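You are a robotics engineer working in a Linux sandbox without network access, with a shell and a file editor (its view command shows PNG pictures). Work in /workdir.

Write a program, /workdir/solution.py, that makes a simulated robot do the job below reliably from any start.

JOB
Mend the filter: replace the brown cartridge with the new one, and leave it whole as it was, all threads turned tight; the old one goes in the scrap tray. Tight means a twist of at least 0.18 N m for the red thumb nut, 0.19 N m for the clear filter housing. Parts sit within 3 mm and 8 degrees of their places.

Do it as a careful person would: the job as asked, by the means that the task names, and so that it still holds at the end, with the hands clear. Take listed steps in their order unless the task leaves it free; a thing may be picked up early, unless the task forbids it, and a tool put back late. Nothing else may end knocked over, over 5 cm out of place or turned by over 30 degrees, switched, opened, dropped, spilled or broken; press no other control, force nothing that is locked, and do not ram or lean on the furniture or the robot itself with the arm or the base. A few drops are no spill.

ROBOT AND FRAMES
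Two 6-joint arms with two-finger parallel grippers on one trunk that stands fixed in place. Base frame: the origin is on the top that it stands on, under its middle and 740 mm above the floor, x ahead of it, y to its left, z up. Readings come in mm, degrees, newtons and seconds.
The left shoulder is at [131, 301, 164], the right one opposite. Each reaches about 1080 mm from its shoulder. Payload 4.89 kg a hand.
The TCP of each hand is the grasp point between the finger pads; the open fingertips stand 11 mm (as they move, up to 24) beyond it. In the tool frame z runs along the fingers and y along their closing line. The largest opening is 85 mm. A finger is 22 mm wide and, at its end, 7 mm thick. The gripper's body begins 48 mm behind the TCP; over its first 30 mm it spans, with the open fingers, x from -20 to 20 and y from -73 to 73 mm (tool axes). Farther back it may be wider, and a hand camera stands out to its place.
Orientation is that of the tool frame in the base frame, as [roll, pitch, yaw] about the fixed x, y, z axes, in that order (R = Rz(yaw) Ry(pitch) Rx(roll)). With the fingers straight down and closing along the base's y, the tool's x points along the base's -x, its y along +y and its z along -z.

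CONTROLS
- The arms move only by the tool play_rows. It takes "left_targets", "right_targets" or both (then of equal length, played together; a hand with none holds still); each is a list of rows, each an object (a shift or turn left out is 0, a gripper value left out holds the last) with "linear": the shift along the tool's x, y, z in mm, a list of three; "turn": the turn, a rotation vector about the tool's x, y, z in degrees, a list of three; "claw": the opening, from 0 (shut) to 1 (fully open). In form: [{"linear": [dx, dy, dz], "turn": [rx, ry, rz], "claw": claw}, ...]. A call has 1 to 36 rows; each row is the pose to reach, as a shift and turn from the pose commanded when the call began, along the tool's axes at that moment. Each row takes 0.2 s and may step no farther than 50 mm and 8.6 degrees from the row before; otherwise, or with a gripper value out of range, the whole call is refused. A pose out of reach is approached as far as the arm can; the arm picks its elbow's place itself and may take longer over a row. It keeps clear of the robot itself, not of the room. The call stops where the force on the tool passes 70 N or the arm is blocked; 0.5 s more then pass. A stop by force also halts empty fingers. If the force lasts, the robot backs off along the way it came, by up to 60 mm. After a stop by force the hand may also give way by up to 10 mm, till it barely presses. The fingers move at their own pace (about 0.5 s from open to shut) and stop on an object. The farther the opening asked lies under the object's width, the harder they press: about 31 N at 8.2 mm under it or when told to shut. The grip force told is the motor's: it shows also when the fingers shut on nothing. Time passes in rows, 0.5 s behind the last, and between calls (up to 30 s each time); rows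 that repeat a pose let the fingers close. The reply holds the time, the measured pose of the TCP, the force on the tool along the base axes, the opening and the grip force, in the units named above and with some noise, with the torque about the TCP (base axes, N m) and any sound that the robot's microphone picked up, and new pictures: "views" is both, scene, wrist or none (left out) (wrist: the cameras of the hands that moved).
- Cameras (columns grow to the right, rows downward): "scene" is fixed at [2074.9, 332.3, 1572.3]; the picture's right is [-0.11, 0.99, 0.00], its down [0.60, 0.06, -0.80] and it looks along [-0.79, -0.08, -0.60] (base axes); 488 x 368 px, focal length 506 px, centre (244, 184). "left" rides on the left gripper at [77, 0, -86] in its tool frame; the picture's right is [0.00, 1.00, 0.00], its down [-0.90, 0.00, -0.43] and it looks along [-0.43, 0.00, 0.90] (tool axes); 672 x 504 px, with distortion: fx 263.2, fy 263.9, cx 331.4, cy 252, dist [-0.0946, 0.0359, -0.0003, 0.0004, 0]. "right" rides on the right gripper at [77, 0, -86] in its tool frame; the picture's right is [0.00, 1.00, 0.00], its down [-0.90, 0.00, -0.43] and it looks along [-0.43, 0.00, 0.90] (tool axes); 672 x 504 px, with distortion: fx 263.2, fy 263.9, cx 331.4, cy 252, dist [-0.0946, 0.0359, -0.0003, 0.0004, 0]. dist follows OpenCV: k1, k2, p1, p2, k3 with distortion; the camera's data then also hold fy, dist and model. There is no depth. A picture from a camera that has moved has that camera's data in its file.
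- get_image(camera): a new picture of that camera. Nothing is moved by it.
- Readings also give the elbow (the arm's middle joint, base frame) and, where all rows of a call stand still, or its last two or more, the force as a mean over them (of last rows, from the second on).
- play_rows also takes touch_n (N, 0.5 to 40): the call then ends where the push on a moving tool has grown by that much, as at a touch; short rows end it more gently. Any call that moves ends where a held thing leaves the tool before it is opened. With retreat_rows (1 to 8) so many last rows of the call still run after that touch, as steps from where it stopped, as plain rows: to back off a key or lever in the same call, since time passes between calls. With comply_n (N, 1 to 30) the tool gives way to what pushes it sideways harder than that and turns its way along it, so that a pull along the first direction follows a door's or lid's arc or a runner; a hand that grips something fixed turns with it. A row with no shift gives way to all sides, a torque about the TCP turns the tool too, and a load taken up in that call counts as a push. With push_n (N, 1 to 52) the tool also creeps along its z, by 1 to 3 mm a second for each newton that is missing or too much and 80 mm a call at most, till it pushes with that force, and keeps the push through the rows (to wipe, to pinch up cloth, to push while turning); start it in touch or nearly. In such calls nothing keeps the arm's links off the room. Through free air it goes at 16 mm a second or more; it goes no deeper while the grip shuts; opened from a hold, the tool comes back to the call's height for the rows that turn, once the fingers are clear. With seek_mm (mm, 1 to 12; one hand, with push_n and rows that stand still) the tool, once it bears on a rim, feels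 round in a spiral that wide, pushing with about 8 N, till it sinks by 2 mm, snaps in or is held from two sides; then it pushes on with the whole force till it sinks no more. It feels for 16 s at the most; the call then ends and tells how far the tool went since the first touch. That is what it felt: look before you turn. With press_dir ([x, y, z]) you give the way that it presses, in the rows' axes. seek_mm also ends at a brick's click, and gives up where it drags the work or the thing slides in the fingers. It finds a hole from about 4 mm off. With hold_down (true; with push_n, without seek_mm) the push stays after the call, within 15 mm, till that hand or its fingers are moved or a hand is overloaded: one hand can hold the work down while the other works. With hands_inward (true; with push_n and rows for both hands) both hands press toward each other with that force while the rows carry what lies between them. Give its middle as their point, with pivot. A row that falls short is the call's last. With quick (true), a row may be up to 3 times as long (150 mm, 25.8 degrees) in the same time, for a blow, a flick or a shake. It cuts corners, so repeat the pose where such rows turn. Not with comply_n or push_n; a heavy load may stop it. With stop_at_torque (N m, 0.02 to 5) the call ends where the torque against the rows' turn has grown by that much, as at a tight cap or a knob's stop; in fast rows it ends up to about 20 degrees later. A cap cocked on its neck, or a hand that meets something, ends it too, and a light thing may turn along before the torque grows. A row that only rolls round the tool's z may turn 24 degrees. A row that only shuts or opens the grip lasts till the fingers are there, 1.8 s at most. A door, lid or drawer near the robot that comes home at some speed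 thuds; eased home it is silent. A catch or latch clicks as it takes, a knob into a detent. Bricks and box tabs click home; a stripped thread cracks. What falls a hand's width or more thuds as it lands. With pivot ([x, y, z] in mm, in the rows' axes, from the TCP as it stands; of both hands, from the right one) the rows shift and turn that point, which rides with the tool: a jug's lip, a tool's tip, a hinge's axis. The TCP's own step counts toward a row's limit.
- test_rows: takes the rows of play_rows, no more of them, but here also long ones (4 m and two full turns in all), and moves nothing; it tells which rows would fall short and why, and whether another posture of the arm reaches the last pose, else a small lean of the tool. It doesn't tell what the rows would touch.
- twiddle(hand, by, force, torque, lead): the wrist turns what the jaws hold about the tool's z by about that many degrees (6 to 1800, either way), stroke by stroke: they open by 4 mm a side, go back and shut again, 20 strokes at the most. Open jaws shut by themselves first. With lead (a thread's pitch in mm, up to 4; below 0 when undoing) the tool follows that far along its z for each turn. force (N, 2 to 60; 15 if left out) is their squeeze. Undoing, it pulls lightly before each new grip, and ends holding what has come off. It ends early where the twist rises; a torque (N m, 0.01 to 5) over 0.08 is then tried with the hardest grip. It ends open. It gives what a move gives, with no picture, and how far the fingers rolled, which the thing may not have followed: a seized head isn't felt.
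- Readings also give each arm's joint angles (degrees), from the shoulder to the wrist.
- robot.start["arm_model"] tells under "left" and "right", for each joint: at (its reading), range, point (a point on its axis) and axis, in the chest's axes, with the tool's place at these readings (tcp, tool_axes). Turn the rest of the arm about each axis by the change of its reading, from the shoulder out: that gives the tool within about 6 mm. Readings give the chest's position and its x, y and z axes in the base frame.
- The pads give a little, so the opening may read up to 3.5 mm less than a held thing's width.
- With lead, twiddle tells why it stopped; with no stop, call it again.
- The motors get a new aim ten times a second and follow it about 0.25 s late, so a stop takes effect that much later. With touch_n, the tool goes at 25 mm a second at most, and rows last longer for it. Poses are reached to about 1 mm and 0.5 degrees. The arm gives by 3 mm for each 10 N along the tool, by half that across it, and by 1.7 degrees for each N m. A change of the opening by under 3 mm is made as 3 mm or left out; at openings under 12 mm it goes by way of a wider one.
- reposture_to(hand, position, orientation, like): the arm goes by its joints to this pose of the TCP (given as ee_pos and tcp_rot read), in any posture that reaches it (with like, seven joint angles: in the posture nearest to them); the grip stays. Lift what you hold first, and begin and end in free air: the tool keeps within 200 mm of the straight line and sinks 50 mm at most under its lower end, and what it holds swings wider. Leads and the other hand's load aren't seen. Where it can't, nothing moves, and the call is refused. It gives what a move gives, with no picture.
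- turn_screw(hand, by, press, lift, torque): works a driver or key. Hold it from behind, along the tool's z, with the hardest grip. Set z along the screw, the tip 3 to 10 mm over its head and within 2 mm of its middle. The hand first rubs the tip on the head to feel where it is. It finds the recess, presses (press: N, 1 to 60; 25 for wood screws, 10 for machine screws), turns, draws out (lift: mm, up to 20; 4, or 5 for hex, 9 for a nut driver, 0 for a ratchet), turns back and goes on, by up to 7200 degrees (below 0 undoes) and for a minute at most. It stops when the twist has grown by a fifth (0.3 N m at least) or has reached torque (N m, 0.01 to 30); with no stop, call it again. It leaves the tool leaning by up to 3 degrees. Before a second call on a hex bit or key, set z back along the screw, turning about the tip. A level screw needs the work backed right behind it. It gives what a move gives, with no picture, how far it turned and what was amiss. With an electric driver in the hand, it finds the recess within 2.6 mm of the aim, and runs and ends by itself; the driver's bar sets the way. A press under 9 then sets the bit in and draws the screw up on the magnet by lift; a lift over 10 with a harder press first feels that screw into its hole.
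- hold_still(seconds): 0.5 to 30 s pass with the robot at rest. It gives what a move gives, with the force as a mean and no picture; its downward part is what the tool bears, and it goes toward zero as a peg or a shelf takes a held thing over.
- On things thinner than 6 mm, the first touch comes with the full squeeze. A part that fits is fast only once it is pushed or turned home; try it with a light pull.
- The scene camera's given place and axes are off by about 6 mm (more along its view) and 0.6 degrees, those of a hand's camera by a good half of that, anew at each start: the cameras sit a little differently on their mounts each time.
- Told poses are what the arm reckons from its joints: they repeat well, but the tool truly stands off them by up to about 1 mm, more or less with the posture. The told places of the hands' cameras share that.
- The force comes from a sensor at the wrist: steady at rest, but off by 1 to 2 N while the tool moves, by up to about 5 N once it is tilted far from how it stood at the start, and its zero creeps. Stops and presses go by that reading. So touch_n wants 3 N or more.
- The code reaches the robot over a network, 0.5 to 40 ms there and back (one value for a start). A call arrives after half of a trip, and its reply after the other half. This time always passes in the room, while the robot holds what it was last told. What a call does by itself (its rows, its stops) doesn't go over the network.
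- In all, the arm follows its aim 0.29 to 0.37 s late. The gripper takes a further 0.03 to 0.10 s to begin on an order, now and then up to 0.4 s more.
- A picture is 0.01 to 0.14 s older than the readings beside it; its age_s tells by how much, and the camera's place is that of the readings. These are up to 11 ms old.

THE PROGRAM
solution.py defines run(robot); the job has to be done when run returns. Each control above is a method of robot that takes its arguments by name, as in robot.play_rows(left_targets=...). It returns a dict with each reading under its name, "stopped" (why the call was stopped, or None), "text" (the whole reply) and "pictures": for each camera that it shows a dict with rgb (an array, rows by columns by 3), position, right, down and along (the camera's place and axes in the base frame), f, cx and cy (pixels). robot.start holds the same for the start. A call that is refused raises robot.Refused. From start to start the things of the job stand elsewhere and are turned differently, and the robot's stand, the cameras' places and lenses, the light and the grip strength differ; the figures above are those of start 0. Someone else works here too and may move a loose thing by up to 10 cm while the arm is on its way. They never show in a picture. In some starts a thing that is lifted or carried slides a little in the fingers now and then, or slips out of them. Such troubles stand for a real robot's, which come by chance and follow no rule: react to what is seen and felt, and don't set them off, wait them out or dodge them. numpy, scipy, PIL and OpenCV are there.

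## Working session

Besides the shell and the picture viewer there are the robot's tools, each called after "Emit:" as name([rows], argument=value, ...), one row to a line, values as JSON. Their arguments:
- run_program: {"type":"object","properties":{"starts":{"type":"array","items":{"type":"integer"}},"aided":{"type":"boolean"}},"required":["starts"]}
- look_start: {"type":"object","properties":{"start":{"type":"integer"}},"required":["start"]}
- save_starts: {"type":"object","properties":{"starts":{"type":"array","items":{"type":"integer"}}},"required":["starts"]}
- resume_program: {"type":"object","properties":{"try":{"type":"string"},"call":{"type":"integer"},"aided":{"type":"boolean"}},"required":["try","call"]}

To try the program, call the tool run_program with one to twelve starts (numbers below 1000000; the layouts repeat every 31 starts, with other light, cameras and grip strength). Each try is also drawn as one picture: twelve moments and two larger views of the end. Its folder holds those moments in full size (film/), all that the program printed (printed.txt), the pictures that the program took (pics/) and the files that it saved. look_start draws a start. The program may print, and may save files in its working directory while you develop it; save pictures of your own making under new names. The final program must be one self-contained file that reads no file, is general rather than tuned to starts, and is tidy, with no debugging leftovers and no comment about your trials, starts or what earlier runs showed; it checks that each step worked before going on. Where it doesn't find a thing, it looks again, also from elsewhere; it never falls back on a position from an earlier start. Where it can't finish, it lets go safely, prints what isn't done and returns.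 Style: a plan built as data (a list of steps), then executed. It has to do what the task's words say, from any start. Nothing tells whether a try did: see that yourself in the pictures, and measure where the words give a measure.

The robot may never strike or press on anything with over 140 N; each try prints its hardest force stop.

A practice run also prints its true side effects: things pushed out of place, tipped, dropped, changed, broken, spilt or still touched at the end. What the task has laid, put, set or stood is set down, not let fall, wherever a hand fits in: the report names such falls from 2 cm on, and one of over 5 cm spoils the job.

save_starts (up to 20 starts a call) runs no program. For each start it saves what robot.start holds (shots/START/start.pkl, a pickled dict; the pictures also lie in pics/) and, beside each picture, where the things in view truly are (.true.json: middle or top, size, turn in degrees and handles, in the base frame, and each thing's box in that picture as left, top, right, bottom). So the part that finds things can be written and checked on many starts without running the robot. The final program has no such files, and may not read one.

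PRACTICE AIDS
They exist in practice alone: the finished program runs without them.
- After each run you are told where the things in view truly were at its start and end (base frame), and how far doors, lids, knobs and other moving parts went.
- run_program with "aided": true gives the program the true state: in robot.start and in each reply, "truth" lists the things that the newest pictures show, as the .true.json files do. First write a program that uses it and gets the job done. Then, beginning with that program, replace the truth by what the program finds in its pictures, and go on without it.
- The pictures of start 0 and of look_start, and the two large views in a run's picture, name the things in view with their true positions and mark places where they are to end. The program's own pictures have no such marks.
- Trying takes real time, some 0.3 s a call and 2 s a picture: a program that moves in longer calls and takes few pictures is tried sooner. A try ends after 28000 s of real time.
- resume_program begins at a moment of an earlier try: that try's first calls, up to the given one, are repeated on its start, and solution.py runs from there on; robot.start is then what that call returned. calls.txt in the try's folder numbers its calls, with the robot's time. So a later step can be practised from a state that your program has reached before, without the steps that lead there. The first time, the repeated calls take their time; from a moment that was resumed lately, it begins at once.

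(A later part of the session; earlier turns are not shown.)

```bash
cd /workdir && cat src/c_room.py src/d_arm.py src/e_scene.py
```

```text
# --------------------------------------------------------------------------- room to move

def post(xy, radius, z0, z1):
    """Solids are functions that give the distance from points to their surface."""
    def distance(p):
        a = np.hypot(p[..., 0] - xy[0], p[..., 1] - xy[1]) - radius
        b = np.abs(p[..., 2] - (z0 + z1) / 2) - (z1 - z0) / 2
        return np.hypot(np.maximum(a, 0), np.maximum(b, 0)) + np.minimum(np.maximum(a, b), 0)
    return distance


def block(middle, axes, half):
    def distance(p):
        q = np.abs((p - middle) @ axes) - half
        return np.linalg.norm(np.maximum(q, 0), axis=-1) + np.minimum(q.max(-1), 0)
    return distance


def bar(a, b, radius):
    a, d = np.asarray(a, float), np.asarray(b, float) - a

    def distance(p):
        t = np.clip(((p - a) * d).sum(-1) / (d * d).sum(-1), 0, 1)
        return np.linalg.norm(p - a - t[..., None] * d, axis=-1) - radius
    return distance


def flat_axes(yaw):
    return np.stack([heading(yaw), heading(yaw + 90), UP], 1)


SHY = 25.0                           # how far the robot keeps its links from each other
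TRUNK = [post((0, 0), 50, 0, 100), block(np.array([-10.0, 0, 98]), np.eye(3), np.array([93, 30, 15])),
         bar((0, 0, 112), (-170, 0, 900), 22)]


def hand_balls(gap):
    """The hand as balls [x, y, z, radius] in the tool's frame."""
    tip, y = fingertip(gap), gap / 2
    balls = [(0, 0, -110, 40), (0, 0, -150, 40), (0, 0, -195, 42), (80, 0, -93, 22), (55, 0, -108, 14),
             (-42, 0, -90, 22), (-42, 0, -108, 20), (0, 0, -68, 22)]
    for s in (-1, 1):
        balls += [(x, s * (y + 6), tip - z, 7) for x in (-5, 5) for z in (7, 19, 31)]
        balls += [(0, s * (y + 15), tip - 49, 18), (0, s * (y / 2 + 35), (tip - 49 - 72) / 2, 19),
                  (0, s * 55, -72, 19), (0, s * 24, -68, 22)]
    return np.array(balls, float)


def load_balls(part, held):
    """A held part as balls in the tool's frame."""
    up = tool_axes(0, part.tilt).T @ UP
    low, high = min(12, part.face / 2), max(part.face - 12, part.face / 2)
    return np.array([np.r_[held + h * up, part.radius + 2] for h in np.linspace(low, high, 2 + int(part.face / 20))])


class Linkage:
    """One arm's joints, worked out for many poses at once."""

    def __init__(self, start, side):
        model = start["arm_model"][side]
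        point = np.array(model["point"]) + start["chest position"]
        self.base, self.sense = point[0], 1.0 if side == "right" else -1.0
        self.range = np.array(model["range"])
        across, radial = unit(point[1] - point[0]), np.array(model["axis"][5])
        tcp, finger = np.array(model["tcp"]) + start["chest position"], np.array(model["tool_axes"])[:, 2]
        in_plane = lambda v: np.linalg.norm(v - across * (v @ across))
        self.shoulder, self.offset = (point[1] - point[0]) @ across, (point[5] - point[0]) @ across
        self.wrist_width = (point[5] - point[4]) @ across
        self.upper, self.fore = in_plane(point[3] - point[1]), in_plane(point[4] - point[3])
        self.wrist, self.tool = abs((tcp - point[5]) @ radial), (tcp - point[5]) @ finger

    def solve(self, poses):
        """For each pose: whether it is in reach, the last joint's angle, and the links as (from, to, radius)."""
        axes = tool_axes(poses[:, 3], poses[:, 4])
        x, z = axes[:, :, 0], axes[:, :, 2]
        wrist = poses[:, :3] - self.tool * z
        d = wrist - self.base
        out = np.sqrt(np.maximum(d[:, 0] ** 2 + d[:, 1] ** 2 - self.offset ** 2, 1.0))
        swing = np.arctan2(d[:, 1], d[:, 0]) - self.sense * np.arctan2(self.offset, out)
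        u = np.stack([np.cos(swing), np.sin(swing), 0 * swing], 1)
        n = self.sense * np.cross(UP, u)
        link = -self.sense * unit(np.cross(n, z))
        knee = wrist - self.wrist * link
        r, h = ((knee - self.base) * u).sum(1), knee[:, 2] - self.base[2]
        span = np.hypot(r, h)
        cosine = lambda a, b, c: np.arccos(np.clip((a * a + b * b - c * c) / (2 * a * b), -1, 1))
        bend = 180 - np.degrees(cosine(self.upper, self.fore, span))
        rise = np.arctan2(h, r) + cosine(self.upper, span, self.fore)
        roll = self.sense * np.degrees(np.arctan2((np.cross(-link, x) * z).sum(1), -(link * x).sum(1)))
        ok = ((bend > 25) & (bend < self.range[3, 1] - 8) & (out > 150) & (np.abs((n * z).sum(1)) < 0.85)
              & (np.abs(roll) < self.range[6, 1] - 8) & (np.abs(wrap(np.degrees(swing))) < self.range[0, 1] - 10))
        base = np.broadcast_to(self.base, u.shape)
        elbow = base + self.upper * (np.cos(rise)[:, None] * u + np.sin(rise)[:, None] * UP)
        fore = self.offset - self.wrist_width
        links = [(base * [1, 1, 0], base, 68), (base, base + (self.shoulder + 8) * n, 64),
                 (base + self.shoulder * n, elbow + self.shoulder * n, 48),
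                 (elbow + (self.shoulder + 8) * n, elbow + fore * n, 64),
                 (elbow + fore * n, knee - self.wrist_width * n, 42),
                 (knee - (self.wrist_width + 12) * n, knee, 42), (knee - 12 * link, wrist, 42),
                 (wrist - 12 * z, wrist + 45 * z, 42)]
        return ok, roll, links

    def swing(self, p):
        """The direction that the arm points in at this pose."""
        d = p[:3] - self.tool * tool_axes(p[3], p[4])[:, 2] - self.base
        return math.degrees(math.atan2(d[1], d[0]) - self.sense * math.asin(self.offset / math.hypot(d[0], d[1])))

    def wrist_at(self, swing, out, z):
        return at(self.base + out * heading(swing) + self.offset * heading(swing + 90 * self.sense), z)

    def solids(self, p):
        """The arm and its hand at one pose."""
        links = self.solve(p[None])[2]
        axes = tool_axes(p[3], p[4])
        hand = [(p[:3] + axes @ a, p[:3] + axes @ b, radius) for a, b, radius in
                (([0, 0, 0], [0, 0, -200], 45), ([0, -35, -40], [0, 35, -40], 48), ([-40, 0, -95], [80, 0, -95], 28))]
        return [bar(a, b, radius + SHY) for a, b, radius in [(a[0], b[0], r) for a, b, r in links] + hand]

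    def room(self, poses, solids, balls):
        """The least distance, for each pose, from the arm and the given balls to the solids and the arm itself."""
        ok, _, links = self.solve(poses)
        hand = poses[:, None, :3] + balls[:, :3] @ tool_axes(poses[:, 3], poses[:, 4]).transpose(0, 2, 1)
        points, radii = [hand], [balls[:, 3]]
        for (a, b, radius), count in zip(links[1:], (3, 12, 3, 12, 4, 3, 2)):
            points.append(a[:, None] + np.linspace(0, 1, count)[:, None] * (b - a)[:, None])
            radii.append(np.full(count, radius))
        points, radii = np.concatenate(points, 1), np.concatenate(radii)
        least = np.full(len(poses), 999.0)
        for solid in solids:
            least = np.minimum(least, (solid(points) - radii).min(1))
        for a, b, radius in links[:5]:
            least = np.minimum(least, (bar(a[:, None], b[:, None], radius + 0.8 * SHY)(hand) - balls[:, 3]).min(1))
        return np.where(ok, least, -999.0)
# --------------------------------------------------------------------------- one arm

class Arm:
    """Moves one hand and keeps its readings, and the pose that it was last told."""

    def __init__(self, robot, side):
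        self.robot, self.side = robot, side
        self.linkage = Linkage(robot.start, side)
        self.mount = np.zeros(6)
        self.read(robot.start)
        self.eye = (robot.start["pictures"][side]["position"] - self.tcp) @ self.axes
        self.told = np.r_[self.tcp, 180.0, 0.0]
        self.resync()

    def read(self, reply):
        get = lambda name: reply[f"{self.side}_{name}"]
        self.tcp = np.array(get("ee_pos"), float)
        self.axes = Rotation.from_euler("xyz", get("tcp_rot"), degrees=True).as_matrix()
        self.force = np.array(reply.get(f"{self.side}_mean force", get("wrist_force")), float)
        self.twist = get("ft_torque")[2]
        self.gap = get("finger_gap")
        self.stopped = reply["stopped"]

    def resync(self, share=1.0):
        """Bring the pose that counts as last told to the measured one, or a share of the way."""
        yaw = math.degrees(math.atan2(self.axes[0, 1], -self.axes[1, 1]))
        tilt = math.degrees(math.atan2(self.axes[2, 0], -self.axes[2, 2]))
        self.told = self.told + share * np.r_[self.tcp - self.told[:3], wrap(yaw - self.told[3]), tilt - self.told[4]]
        old = self.axes if share == 1 else self.told_axes
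        turn = Rotation.from_matrix(old.T @ self.axes).as_rotvec()
        self.told_axes = old @ Rotation.from_rotvec(share * turn).as_matrix()

    def off(self, p):
        """How far the hand is from a pose, in mm and in degrees."""
        turn = Rotation.from_matrix(self.axes.T @ tool_axes(p[3], p[4])).magnitude()
        return np.linalg.norm(self.tcp - p[:3]), math.degrees(turn)

    def play(self, poses, gap=None, **options):
        """Go through the poses, one a row; tell whether the last one was reached."""
        while len(poses):
            count = max(1, int(np.cumprod(np.abs(poses[:36, 3] - self.told[3]) < 179).sum()))
            part, poses = poses[:count], poses[count:]
            turns = Rotation.from_matrix(self.told_axes.T @ tool_axes(part[:, 3], part[:, 4])).as_rotvec(degrees=True)
            rows = [{"linear": ((p[:3] - self.told[:3]) @ self.told_axes).tolist(), "turn": turn.tolist()}
                    for p, turn in zip(part, turns)]
            if gap is not None:
                rows[0]["claw"] = min(1.0, gap / OPEN)
            self.read(self.robot.play_rows(**{f"{self.side}_targets": rows}, **options))
            mm, deg = self.off(part[-1])
            if self.stopped or mm > 6 or deg > 4:
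                self.told = min([self.told, *part], key=lambda p: sum(self.off(p)))
                self.resync()
                if "left the tool" in (self.stopped or ""):
                    raise Lost("what the hand held slipped out of it")
                return False
            self.told, self.told_axes = part[-1].copy(), tool_axes(part[-1, 3], part[-1, 4])
            if "push_n" in options:
                self.resync()
        return True

    def line(self, goal, mm=35.0, deg=7.5, gap=None, **options):
        """A straight move that starts and ends gently."""
        shares = np.linspace(0, 1, len(between(self.told, goal, mm, deg)))
        if len(shares) > 2:
            shares = np.r_[0, shares[1] / 3, shares[1:-1], 1 - shares[1] / 3, 1]
        return self.play(self.told + shares[1:, None] * (goal - self.told), gap, **options)

    def follow(self, corners, gap=None):
        """Go through free air from corner to corner."""
        for corner in corners:
            if not self.line(corner, gap=gap):
                raise Trouble(f"the {self.side} arm was held up on its way")
            self.resync(0.4)

    def fingers(self, gap):
        self.play(np.array([self.told]), gap)

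    def rest(self):
        self.read(self.robot.hold_still(seconds=0.5))

    def look(self):
        picture = self.robot.get_image(camera=self.side)["pictures"][self.side]
        return View(picture, self.tcp, self.axes, self.gap, self.eye, self.mount)
# --------------------------------------------------------------------------- the table, and where there is room

YAWS = np.arange(0.0, 360.0, 10.0)
AMPLE, SCANT = 30.0, 6.0             # room that is enough, and the least that a move may have


class Scene:
    """What is known of the things on the table."""

    def __init__(self):
        self.leaflet = self.axis = self.turn = self.tray = None
        self.place = {}              # of each part that is not in the hand: the middle of its underside

    def on_rod(self, foot):
        return apart(foot, self.axis) < 8

    def solids(self, but=None, stack=True):
        """All that is in the way, but for what stands right at the place `but`, with or without the filter's parts."""
        solids = TRUNK + (self.leaflet.solids() if self.leaflet else [])
        other = lambda foot: but is None or apart(foot, but) > 12
        if self.turn is not None:
            axes = flat_axes(self.turn)
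            foot, mouth = (self.axis + axes @ at(p, TAP[2] / 2) for p in TAP[:2])
            lean = math.degrees(math.atan2(mouth[1] - foot[1], mouth[0] - foot[0]))
            solids += [block((foot + mouth) / 2, flat_axes(lean), [apart(foot, mouth) / 2 + 7, 7, TAP[2] / 2])]
            if other(self.axis):
                solids += [block(self.axis, axes, PLATE), block(self.axis, axes, [PLATE[0] + 18, 12, 6]),
                           post(self.axis + axes @ INLET, 22, 0, 22), post(self.axis, 7, 0, ROD_TOP)]
        if self.tray:
            middle, axes = self.tray[0], flat_axes(self.tray[1])
            for s in (-1, 1):
                solids += [block(middle + s * (TRAY[0] - 2) * axes[:, 0], axes, [2, TRAY[1], TRAY[2]]),
                           block(middle + s * (TRAY[1] - 2) * axes[:, 1], axes, [TRAY[0], 2, TRAY[2]])]
        return solids + [standing(part, foot) for part, foot in self.place.items()
                         if other(foot) and (stack or not self.on_rod(foot))]

    def hover(self, foot):
        """The place over `foot` to which a part is lifted before it is carried off."""
        return at(foot, ROD_TOP + 20 if self.on_rod(foot) else 100)

    def rooms(self, linkage, solids, part, foot):
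        """For each of YAWS, the room that the hand has on its way down to a part at `foot`."""
        feet = np.linspace(foot, self.hover(foot), 5)
        poses = np.array([pose(f, yaw, part.tilt, part.held) for yaw in YAWS for f in feet])
        return linkage.room(poses, solids, hand_balls(part.opening)).reshape(len(YAWS), -1).min(1)

    def stroke(self, linkage, others):
        """The yaws (low, high) between which the hand can roll over the filter, and its room there."""
        solids = self.solids(self.axis) + others
        rooms = np.minimum(*(self.rooms(linkage, solids, p, at(self.axis, p.seat)) for p in (HOUSING, NUT)))
        for count in (18, 15, 12, 9, 6):
            least = np.min([np.roll(rooms, -k) for k in range(count + 1)], 0)
            first = np.argmax(np.minimum(least, 60) + 0.2 * np.minimum(np.roll(least, 2), np.roll(least, -2)).clip(0, 60))
            if least[first] > min(0.7 * AMPLE, rooms.max() - 3):
                break
        return YAWS[first], YAWS[first] + 10 * count, least[first]

    def duties(self):
        """The parts and places that the hand may still have to reach."""
        duties = [(part, at(self.axis, part.seat)) for part in (NEW, SPACER)]
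        duties += [(part, foot) for part, foot in self.place.items() if not self.on_rod(foot) and part is not OLD]
        return duties + ([(OLD, at(self.tray[0], 4))] if self.tray else [])

    def spot(self, linkage, others, part, shunned=()):
        """A bare place near the filter for the part to wait, which leaves room for all the other work."""
        duties = [(p, foot, self.rooms(linkage, self.solids(foot, False) + others, p, foot)) for p, foot in self.duties()]
        solids = self.solids() + others
        grid = level_grid(self.axis, 280, 20, 0).reshape(-1, 3)
        far = np.hypot(*(grid - self.axis)[:, :2].T)
        free = np.min([solid(grid + z * UP) for solid in solids for z in (4, 30, 100)], 0) - part.radius
        usable = (far < 270) & (far > (165 if part is HOUSING else 100)) & (free > 25)
        if self.tray:
            usable &= block(self.tray[0], flat_axes(self.tray[1]), TRAY)(grid) > 0
        best = (-np.inf, None)
        for i in sorted(np.flatnonzero(usable), key=lambda i: far[i] - 2 * min(free[i], 60)):
            if any(apart(grid[i], p) < 60 for p in shunned):
                continue
            own = roomiest(self.rooms(linkage, solids, part, grid[i]))
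            score = min(own, AMPLE)
            for p, foot, rooms in duties:
                if score > best[0] and apart(foot, grid[i]) < 300:
                    after = roomiest(np.minimum(rooms, self.rooms(linkage, [standing(part, grid[i])], p, foot)))
                    score = min(score, after if after < roomiest(rooms) - 1 else AMPLE)
            best = max(best, (score, grid[i]), key=lambda b: b[0])
            if score >= AMPLE:
                break
        if best[0] < SCANT:
            raise Trouble(f"there is no room to set the {part.name} down")
        return best[1]


def standing(part, foot):
    return post(foot, part.radius + 1, foot[2], foot[2] + part.height)


def roomiest(rooms):
    """The best room that holds for three neighbouring yaws."""
    return np.min([np.roll(rooms, k) for k in (-1, 0, 1)], 0).max()


def route(linkage, start, goal, solids, balls):
    """The corners of a short way with room, or None. The goal's yaw may be changed by a full turn."""
    turn, dice = wrap(goal[3] - start[3]), np.random.default_rng(0)
    plain, detours = [], []
    for end in (np.r_[goal[:3], start[3] + t, goal[4]] for t in (turn, turn - math.copysign(360, turn))):
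        plain.append([end])
        for lift in (0, 50, 100, 170, 250):
            a, b = (raised(p, max(start[2], end[2]) + lift - p[2]) for p in (start, end))
            plain.append([a, b, end])
            for _ in range(25):
                corner = a + dice.uniform(0, 1, 5)[[0, 0, 0, 1, 1]] * (b - a) + np.r_[dice.normal(0, 110, 2), 0, 0, 0]
                detours += [[a, corner, b, end], [a, corner, end], [corner, b, end]]
    wanted = min(0.8 * AMPLE, linkage.room(np.array([start, goal]), solids, balls).min() - 2)
    length = lambda way: np.linalg.norm(np.diff([start, *way], axis=0) * [1, 1, 1, 3, 3], axis=1).sum()
    best = (SCANT, None)
    for way in sorted(plain + detours, key=lambda way: length(way) + 150 * (not any(way is w for w in plain))):
        way = [b for a, b in zip([start] + way, way) if np.abs(b - a).max() > 1 or b is way[-1]]
        poses = np.concatenate([between(a, b, 15, 8) for a, b in zip([start] + way, way)])
        if linkage.solve(poses)[0].all():
            room = linkage.room(poses, solids, balls).min()
            if room >= wanted:
                return way
            best = max(best, (room, way), key=lambda b: b[0])
    return best[1]


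def arrange(scene, worker, idle):
    """How well the worker can do the job, and the way on which the idle arm then gets out of its road."""
    linkage, solids = idle.linkage, scene.solids() + worker.linkage.solids(worker.told)
    duties = [(p, foot, scene.rooms(worker.linkage, scene.solids(foot, False), p, foot)) for p, foot in scene.duties()]
    swing, best = linkage.swing(idle.told), (-np.inf, None)

    def folded(aim):
        yaw = idle.told[3] + wrap(swing + 180 - idle.told[3]) + aim - swing
        return pose(linkage.wrist_at(aim, 300, 850), yaw, 0, (0, 0, -linkage.tool))

    for outward in range(-30, 151, 30) if scene.leaflet else (-linkage.sense * swing,):
        way = [folded(aim) for aim in np.linspace(swing, -linkage.sense * outward, 5)]
        own = linkage.room(np.r_[between(idle.told, way[0], 20, 8), way], solids, hand_balls(OPEN))
        if own.min() < min(AMPLE / 2, own[0] - 4):
            continue
        others = linkage.solids(way[-1])
        low, high, room = scene.stroke(worker.linkage, others)
        rooms = [room] + [roomiest(np.minimum(r, scene.rooms(worker.linkage, others, p, foot))) for p, foot, r in duties]
        score = min(min(rooms), AMPLE) + 0.1 * np.minimum(rooms, 70).mean() + (high - low) / 30 - abs(outward - 70) / 50
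        best = max(best, (score, way), key=lambda b: b[0])
    return best
```

```bash
cd /workdir && cat src/f_job.py src/g_plan.py
```

```text
# --------------------------------------------------------------------------- the work

class Job:
    def __init__(self, robot):
        self.arms = [Arm(robot, side) for side in ("left", "right")]
        self.arm = self.idle = None
        self.scene = Scene()
        self.views = []              # overviews of the table
        self.sightings = []          # close pictures of the screwed-on parts, for the camera's calibration
        self.load = self.held = None     # the part in the fingers, and the middle of its underside in the tool's frame
        self.screwed = {HOUSING, NUT}

    # ----- getting about

    def others(self):
        return self.idle.linkage.solids(self.idle.told)

    def balls(self, gap):
        return hand_balls(gap) if self.load is None else np.r_[hand_balls(gap), load_balls(self.load, self.held)]

    def way(self, goal, gap=None):
        balls = self.balls(max(gap or 0, self.arm.gap))
        return route(self.arm.linkage, self.arm.told, goal, self.scene.solids() + self.others(), balls)

    def go(self, goals, gap=None):
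        """Take the hand to the first of these poses that can be reached."""
        for goal in goals:
            way = self.way(goal, gap)
            if way:
                self.arm.follow(way, gap)
                return
        raise Trouble("the hand has no free way to where it is needed")

    def go_over(self, part, foot):
        """Bring the hand over `foot`, turned so that it has room to go down to the part there."""
        linkage, hover = self.arm.linkage, self.scene.hover(foot)
        rooms = self.scene.rooms(linkage, self.scene.solids(foot) + self.others(), part, foot)
        rooms = np.minimum(rooms, np.minimum(np.roll(rooms, 1), np.roll(rooms, -1)) + 8)
        rolls = linkage.solve(np.array([pose(hover, yaw, part.tilt, part.held) for yaw in YAWS]))[1]
        merit = np.minimum(rooms, 1.3 * AMPLE) - np.abs(rolls - linkage.solve(self.arm.told[None])[1]) / 40
        yaws = [YAWS[i] for i in np.argsort(-merit)[:6] if rooms[i] > SCANT - 4]
        self.go([pose(hover, yaw, part.tilt, part.held) for yaw in yaws], None if self.load else part.opening)

    def aim(self, part, foot):
        """The pose, turned as the hand is, that has the part at `foot` in the fingers."""
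        return pose(foot, self.arm.told[3], part.tilt, part.held if self.load is None else self.held)

    # ----- getting to know the table

    def survey(self):
        """Look round from high up, the arms pointing as they do, till the things on the table are found."""
        scene, points = self.scene, []
        swings = [arm.linkage.swing(arm.told) for arm in self.arms]
        for turn, tilts in ((0, (5, 50)), (45, (25, 55)), (-45, (25, 55))):
            for (arm, other), swing in zip((self.arms, self.arms[::-1]), swings):
                for tilt in tilts:
                    wrists = [arm.linkage.wrist_at(swing, out, z) for out, z in ((480, 700), (430, 700), (400, 745))]
                    yaw = 180 + turn + math.degrees(math.atan2(wrists[0][1], wrists[0][0] + 400))
                    poses = np.array([pose(w, yaw, tilt, (0, 0, -arm.linkage.tool)) for w in wrists])
                    solids = TRUNK + other.linkage.solids(other.told)
                    if arm.linkage.room(np.r_[between(arm.told, poses[0], 20, 8), poses], solids, hand_balls(OPEN)).min() > SCANT:
                        views = []
                        for p in poses:
                            arm.follow([p])
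                            views.append(arm.look())
                        points.append(textured_points(views))
                        self.views += views[::2]
            scene.leaflet = find_leaflet(np.concatenate(points))
            filters = candidates(self.views, HOUSING, (250, 0), 600, HOUSING.seat, scene.leaflet, 2.5)
            if filters and filters[0][1] > 0.6:
                self.set_axis(filters[0][0])
                if self.take_stock() and scene.leaflet:
                    return
        if scene.axis is None:
            raise Trouble("the filter is not to be seen")

    def set_axis(self, axis):
        scene = self.scene
        mounted = list(scene.place) if scene.axis is None else [p for p, foot in scene.place.items() if scene.on_rod(foot)]
        scene.axis = at(axis, 0)
        for part in mounted or (HOUSING, NUT, DISC, CARBON, SPACER, OLD):
            scene.place[part] = at(axis, part.seat)

    def take_stock(self):
        """Find the base's turn, the tray and the new cartridge in the overviews; tell whether all are there."""
        scene = self.scene
        scene.turn = find_turn(self.views, scene.axis)
        scene.tray = find_tray(self.views, scene.axis, 500, scene.leaflet) or scene.tray
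        found = [foot for foot, score in candidates(self.views, NEW, scene.axis, 400, 0, scene.leaflet, 1.6)
                 if score > 0.55 and apart(foot, scene.axis) > PLATE[1] + 15]
        if found:
            scene.place[NEW] = found[0]
        return bool(scene.tray and found)

    def choose_arm(self):
        """One arm does the work; the other one is put out of its way."""
        options = [(*arrange(self.scene, worker, idle), worker, idle) for worker, idle in (self.arms, self.arms[::-1])]
        _, way, self.arm, self.idle = max(options, key=lambda option: option[0])
        if way is None:
            raise Trouble("neither arm has room to work")
        self.idle.follow(way)

    def measure_filter(self):
        """Look at the housing's cap from several sides: that gives both its axis and the camera's true place."""
        axis = self.scene.axis
        low, high, _ = self.scene.stroke(self.arm.linkage, self.others())
        middle = (low + high) / 2
        for yaw, tilt, z in ((high, 0, 330), (middle, 20, 370), (low, 0, 330), (low, 0, 235), (middle, 25, 250),
                             (middle, 0, 235), (high, 0, 235)):
            way = self.way(pose(at(axis, z), yaw, tilt), OPEN)
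            if way:
                self.arm.follow(way, OPEN)
                self.sightings.append((self.arm.look(), HOUSING))
        self.calibrate()
        self.views += [view for view, _ in self.sightings]
        self.take_stock()

    def measure_nut(self):
        """The nut on its rod, seen from close by, refines the calibration for things between the fingers."""
        low, high, _ = self.scene.stroke(self.arm.linkage, self.others())
        foot = self.scene.place[NUT]
        self.go([pose(self.scene.hover(foot), high, 0, NUT.held)], 70)
        turn = self.arm.told[3] - high
        for yaw, lift in ((high, 32), (high, 2), (low, 2), (low, 32)):
            self.arm.follow([pose(foot + lift * UP, yaw + turn, 0, NUT.held)])
            self.sightings.append((self.arm.look(), NUT))
        self.calibrate()

    def calibrate(self):
        if len(self.sightings) < 4:
            raise Trouble("the hand has no room to look at the filter")
        axis, self.arm.mount, miss = calibrate(self.sightings, self.scene.axis)
        if miss > 0.7:
            raise Trouble("the pictures of the filter don't agree")
        self.set_axis(axis)

    # ----- taking and setting down

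    def take(self, part):
        """Get the part into the fingers, from wherever it is."""
        if part in self.screwed:
            self.unscrew(part)
        else:
            foot = self.approach(part)
            if not self.descend(self.aim(part, foot), part.height + 12, 6):
                self.arm.follow([self.aim(part, self.scene.hover(foot))])
                raise Lost(f"the fingers met something on their way to the {part.name}")
            self.grip(part)
        foot = self.scene.place.pop(part)
        self.load, self.held = part, part.held
        if not self.arm.line(self.aim(part, self.scene.hover(foot)), mm=12, touch_n=15):
            raise Trouble(f"the {part.name} is stuck")
        self.check_hold(foot)

    def approach(self, part):
        """Go over the part and see where exactly it stands."""
        scene = self.scene
        for _ in range(4):
            foot = scene.place[part]
            self.go_over(part, foot)
            view = self.arm.look()
            if scene.on_rod(foot):
                return foot
            found = candidates([view], part, foot, 140, foot[2], scene.leaflet, 1.0)
            if not found or found[0][1] < 0.3:
                raise Trouble(f"the {part.name} is not to be seen")
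            scene.place[part] = measure(view, part, found[0][0], (5, 5, 0))[0]
            if apart(scene.place[part], foot) < 12:
                return scene.place[part]
        raise Trouble(f"the {part.name} doesn't stay in its place")

    def descend(self, goal, careful, force):
        """Go down to a pose, feeling the way for the last `careful` mm; tell whether nothing was met."""
        if self.arm.told[2] > goal[2] + careful:
            self.arm.follow([raised(goal, careful)])
        return self.arm.line(goal, mm=5, touch_n=force)

    def grip(self, part):
        self.arm.fingers(0)
        if abs(self.arm.gap - part.width) > 3.5:
            self.arm.fingers(part.opening)
            self.arm.follow([self.aim(part, self.scene.hover(self.scene.place[part]))])
            raise Lost(f"the fingers did not close on the {part.name}")

    def check_hold(self, foot):
        part = self.load
        if abs(self.arm.gap - part.width) > 3.5:
            self.load = None
            self.scene.place[part] = foot
            raise Lost(f"the {part.name} slipped out of the fingers")

    def see_load(self):
        """Measure how the part sits in the fingers."""
        view = self.arm.look()
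        foot, agree = measure(view, self.load, view.tcp + view.tool @ self.held, (3, 3, 2))
        self.held = (foot - view.tcp) @ view.tool
        view.hide_part(self.load, foot)
        return view

    def let_go(self, foot):
        self.arm.fingers(self.load.opening)
        self.scene.place[self.load], self.load = foot, None

    def clear_off(self, part):
        self.arm.line(self.aim(part, self.scene.hover(self.scene.place[part])), mm=20)

    def set_down(self, foot):
        """Lower the held part till it stands on the level of `foot`, and let go."""
        part = self.load
        self.descend(self.aim(part, foot - 4 * UP), 50, 4)
        self.check_hold(foot)
        if abs((self.arm.tcp + self.arm.axes @ self.held)[2] - foot[2]) > 3.5 or not self.arm.stopped:
            raise Trouble(f"the {part.name} did not come to stand")
        self.let_go(foot)
        self.clear_off(part)

    def aside(self, part):
        foot = self.scene.spot(self.arm.linkage, self.others(), part)
        self.go_over(part, foot)
        self.check_hold(foot)
        self.see_load()
        self.set_down(foot)

    def into_tray(self, part):
        for _ in range(3):
            foot = at(self.scene.tray[0], 4)
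            self.go_over(part, foot)
            self.check_hold(foot)
            view = self.see_load()
            self.scene.tray = find_tray([view], foot, 130, self.scene.leaflet) or self.scene.tray
            if apart(self.scene.tray[0], foot) < 12:
                break
        self.set_down(foot)

    def onto_rod(self, part):
        rest = at(self.scene.axis, part.seat + part.thread)
        self.go_over(part, rest)
        self.check_hold(rest)
        self.see_load()
        self.descend(self.aim(part, rest - 4 * UP), ROD_TOP + 12 - rest[2], 6)
        short = (self.arm.tcp + self.arm.axes @ self.held)[2] - rest[2]
        if short > 3:
            raise Trouble(f"the {part.name} does not go onto the rod")
        self.let_go(at(rest, part.seat))
        if part.thread:
            self.screw_on(part)
        self.clear_off(part)

    def move(self, part, put):
        """Take a part and put it somewhere; if it gets lost on the way, begin again."""
        for attempts_left in range(4, -1, -1):
            try:
                self.take(part)
                return put(self, part)
            except Lost:
                if not attempts_left:
                    raise
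                self.recover(part)

    def recover(self, part):
        if self.load:
            raise Trouble("slip")

    # ----- threads

    def rolling(self):
        """The yaws (low, high) for strokes over the filter, as the hand is turned now."""
        low, high, _ = self.scene.stroke(self.arm.linkage, self.others())
        linkage = self.arm.linkage
        for turn in (0, -360, 360, -720):
            goal = np.r_[self.arm.told[:3], (low + high) / 2 + turn, 0]
            if linkage.solve(between(self.arm.told, goal, 20, 8))[0].all():
                return low + turn, high + turn
        raise Trouble("the wrist can't turn over the filter")

    def unscrew(self, part):
        """Turn the part off its thread stroke by stroke, and end holding it."""
        arm, seat = self.arm, at(self.scene.axis, part.seat)
        grip_at = lambda rise, yaw: pose(seat + rise * UP, yaw, 0, part.held)
        low, _, _ = self.scene.stroke(arm.linkage, self.others())
        self.go([grip_at(35, low)], part.opening)
        low, high = self.rolling()
        lead = part.pitch * (high - low) / 360
        if not self.descend(grip_at(0, low), 35, 8):
            raise Trouble(f"the fingers met something on their way to the {part.name}")
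        for turned in np.arange(0, 2.5 * part.thread, lead):
            rise = min(turned, part.thread)
            arm.line(grip_at(rise, low), deg=20)
            self.grip(part)
            arm.line(grip_at(rise + lead + 0.5, high), deg=12)
            if turned + lead > part.thread - 1 and self.comes_free():
                self.screwed.remove(part)
                return
            arm.fingers(part.width + 14)
        raise Trouble(f"the {part.name} does not come off its thread")

    def comes_free(self):
        """Pull lightly: a part that is still on its thread holds the hand down."""
        arm, before = self.arm, self.arm.tcp[2]
        arm.play(np.array([raised(arm.told, 3)] * 3))
        return arm.tcp[2] - before > 1.5 and arm.line(raised(arm.told, 8), mm=2, touch_n=6)

    def screw_on(self, part):
        """Turn the part, which rests on its thread between the open fingers, till it is tight."""
        arm, seat = self.arm, at(self.scene.axis, part.seat)
        grip_at = lambda rise, yaw: pose(seat + max(rise, 0) * UP, yaw, 0, part.held)
        low, high = self.rolling()
        lead, rise = part.pitch * (high - low) / 360, part.thread
        for _ in range(math.ceil(2 * part.thread / lead) + 2):
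            arm.line(grip_at(rise, high), deg=20)
            self.grip(part)
            before = arm.tcp[2]
            arm.line(raised(grip_at(rise, low), -lead - 0.7), deg=12 if rise > lead + 1 or part is NUT else 6,
                     stop_at_torque=0.1)
            rise, stiff = rise - before + arm.tcp[2], arm.stopped
            arm.fingers(part.width + 14)
            if stiff and rise < part.thread / 2:
                return self.tighten(part, grip_at(0, high), low)
        raise Trouble(f"the {part.name} does not take its thread")

    def tighten(self, part, start, low):
        """Turn on in small steps till the wrist feels well over the twist that is asked for."""
        arm, most = self.arm, 0.0
        for _ in range(4):
            arm.line(start, deg=20)
            arm.rest()
            zero = arm.twist
            self.grip(part)
            while arm.told[3] > low and most < part.tight + 0.13:
                arm.play(np.array([arm.told - [0, 0, 0, 3 if part is HOUSING else 6, 0]] * 2))
                most = max(most, arm.twist - zero)
            arm.fingers(part.width + 14)
            if most > part.tight + 0.06:
                self.screwed.add(part)
                return
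        raise Trouble(f"the {part.name} does not get tight")

    def withdraw(self):
        self.arm.follow([raised(self.arm.told, 110)], OPEN)
# --------------------------------------------------------------------------- the plan

PLAN = [
    ("look round", Job.survey),
    ("choose the working arm", Job.choose_arm),
    ("measure the filter", Job.measure_filter),
    ("unscrew the housing and set it aside", Job.move, HOUSING, Job.aside),
    ("measure the nut", Job.measure_nut),
    ("unscrew the nut and set it aside", Job.move, NUT, Job.aside),
    ("set the disc aside", Job.move, DISC, Job.aside),
    ("set the carbon block aside", Job.move, CARBON, Job.aside),
    ("set the spacer aside", Job.move, SPACER, Job.aside),
    ("put the brown cartridge in the scrap tray", Job.move, OLD, Job.into_tray),
    ("put the new cartridge on", Job.move, NEW, Job.onto_rod),
    ("put the spacer back", Job.move, SPACER, Job.onto_rod),
    ("put the carbon block back", Job.move, CARBON, Job.onto_rod),
    ("put the disc back", Job.move, DISC, Job.onto_rod),
    ("screw the nut on tight", Job.move, NUT, Job.onto_rod),
    ("screw the housing on tight", Job.move, HOUSING, Job.onto_rod),
    ("take the hand away", Job.withdraw),
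]


def run(robot):
    job = Job(robot)
    for number, (name, step, *arguments) in enumerate(PLAN):
        try:
            step(job, *arguments)
        except (Trouble, robot.Refused) as trouble:
            print(f"Stopped: {trouble}.")
            print("Not done:", "; ".join(entry[0] for entry in PLAN[number:]) + ".")
            return
        print("Done:", name)
```

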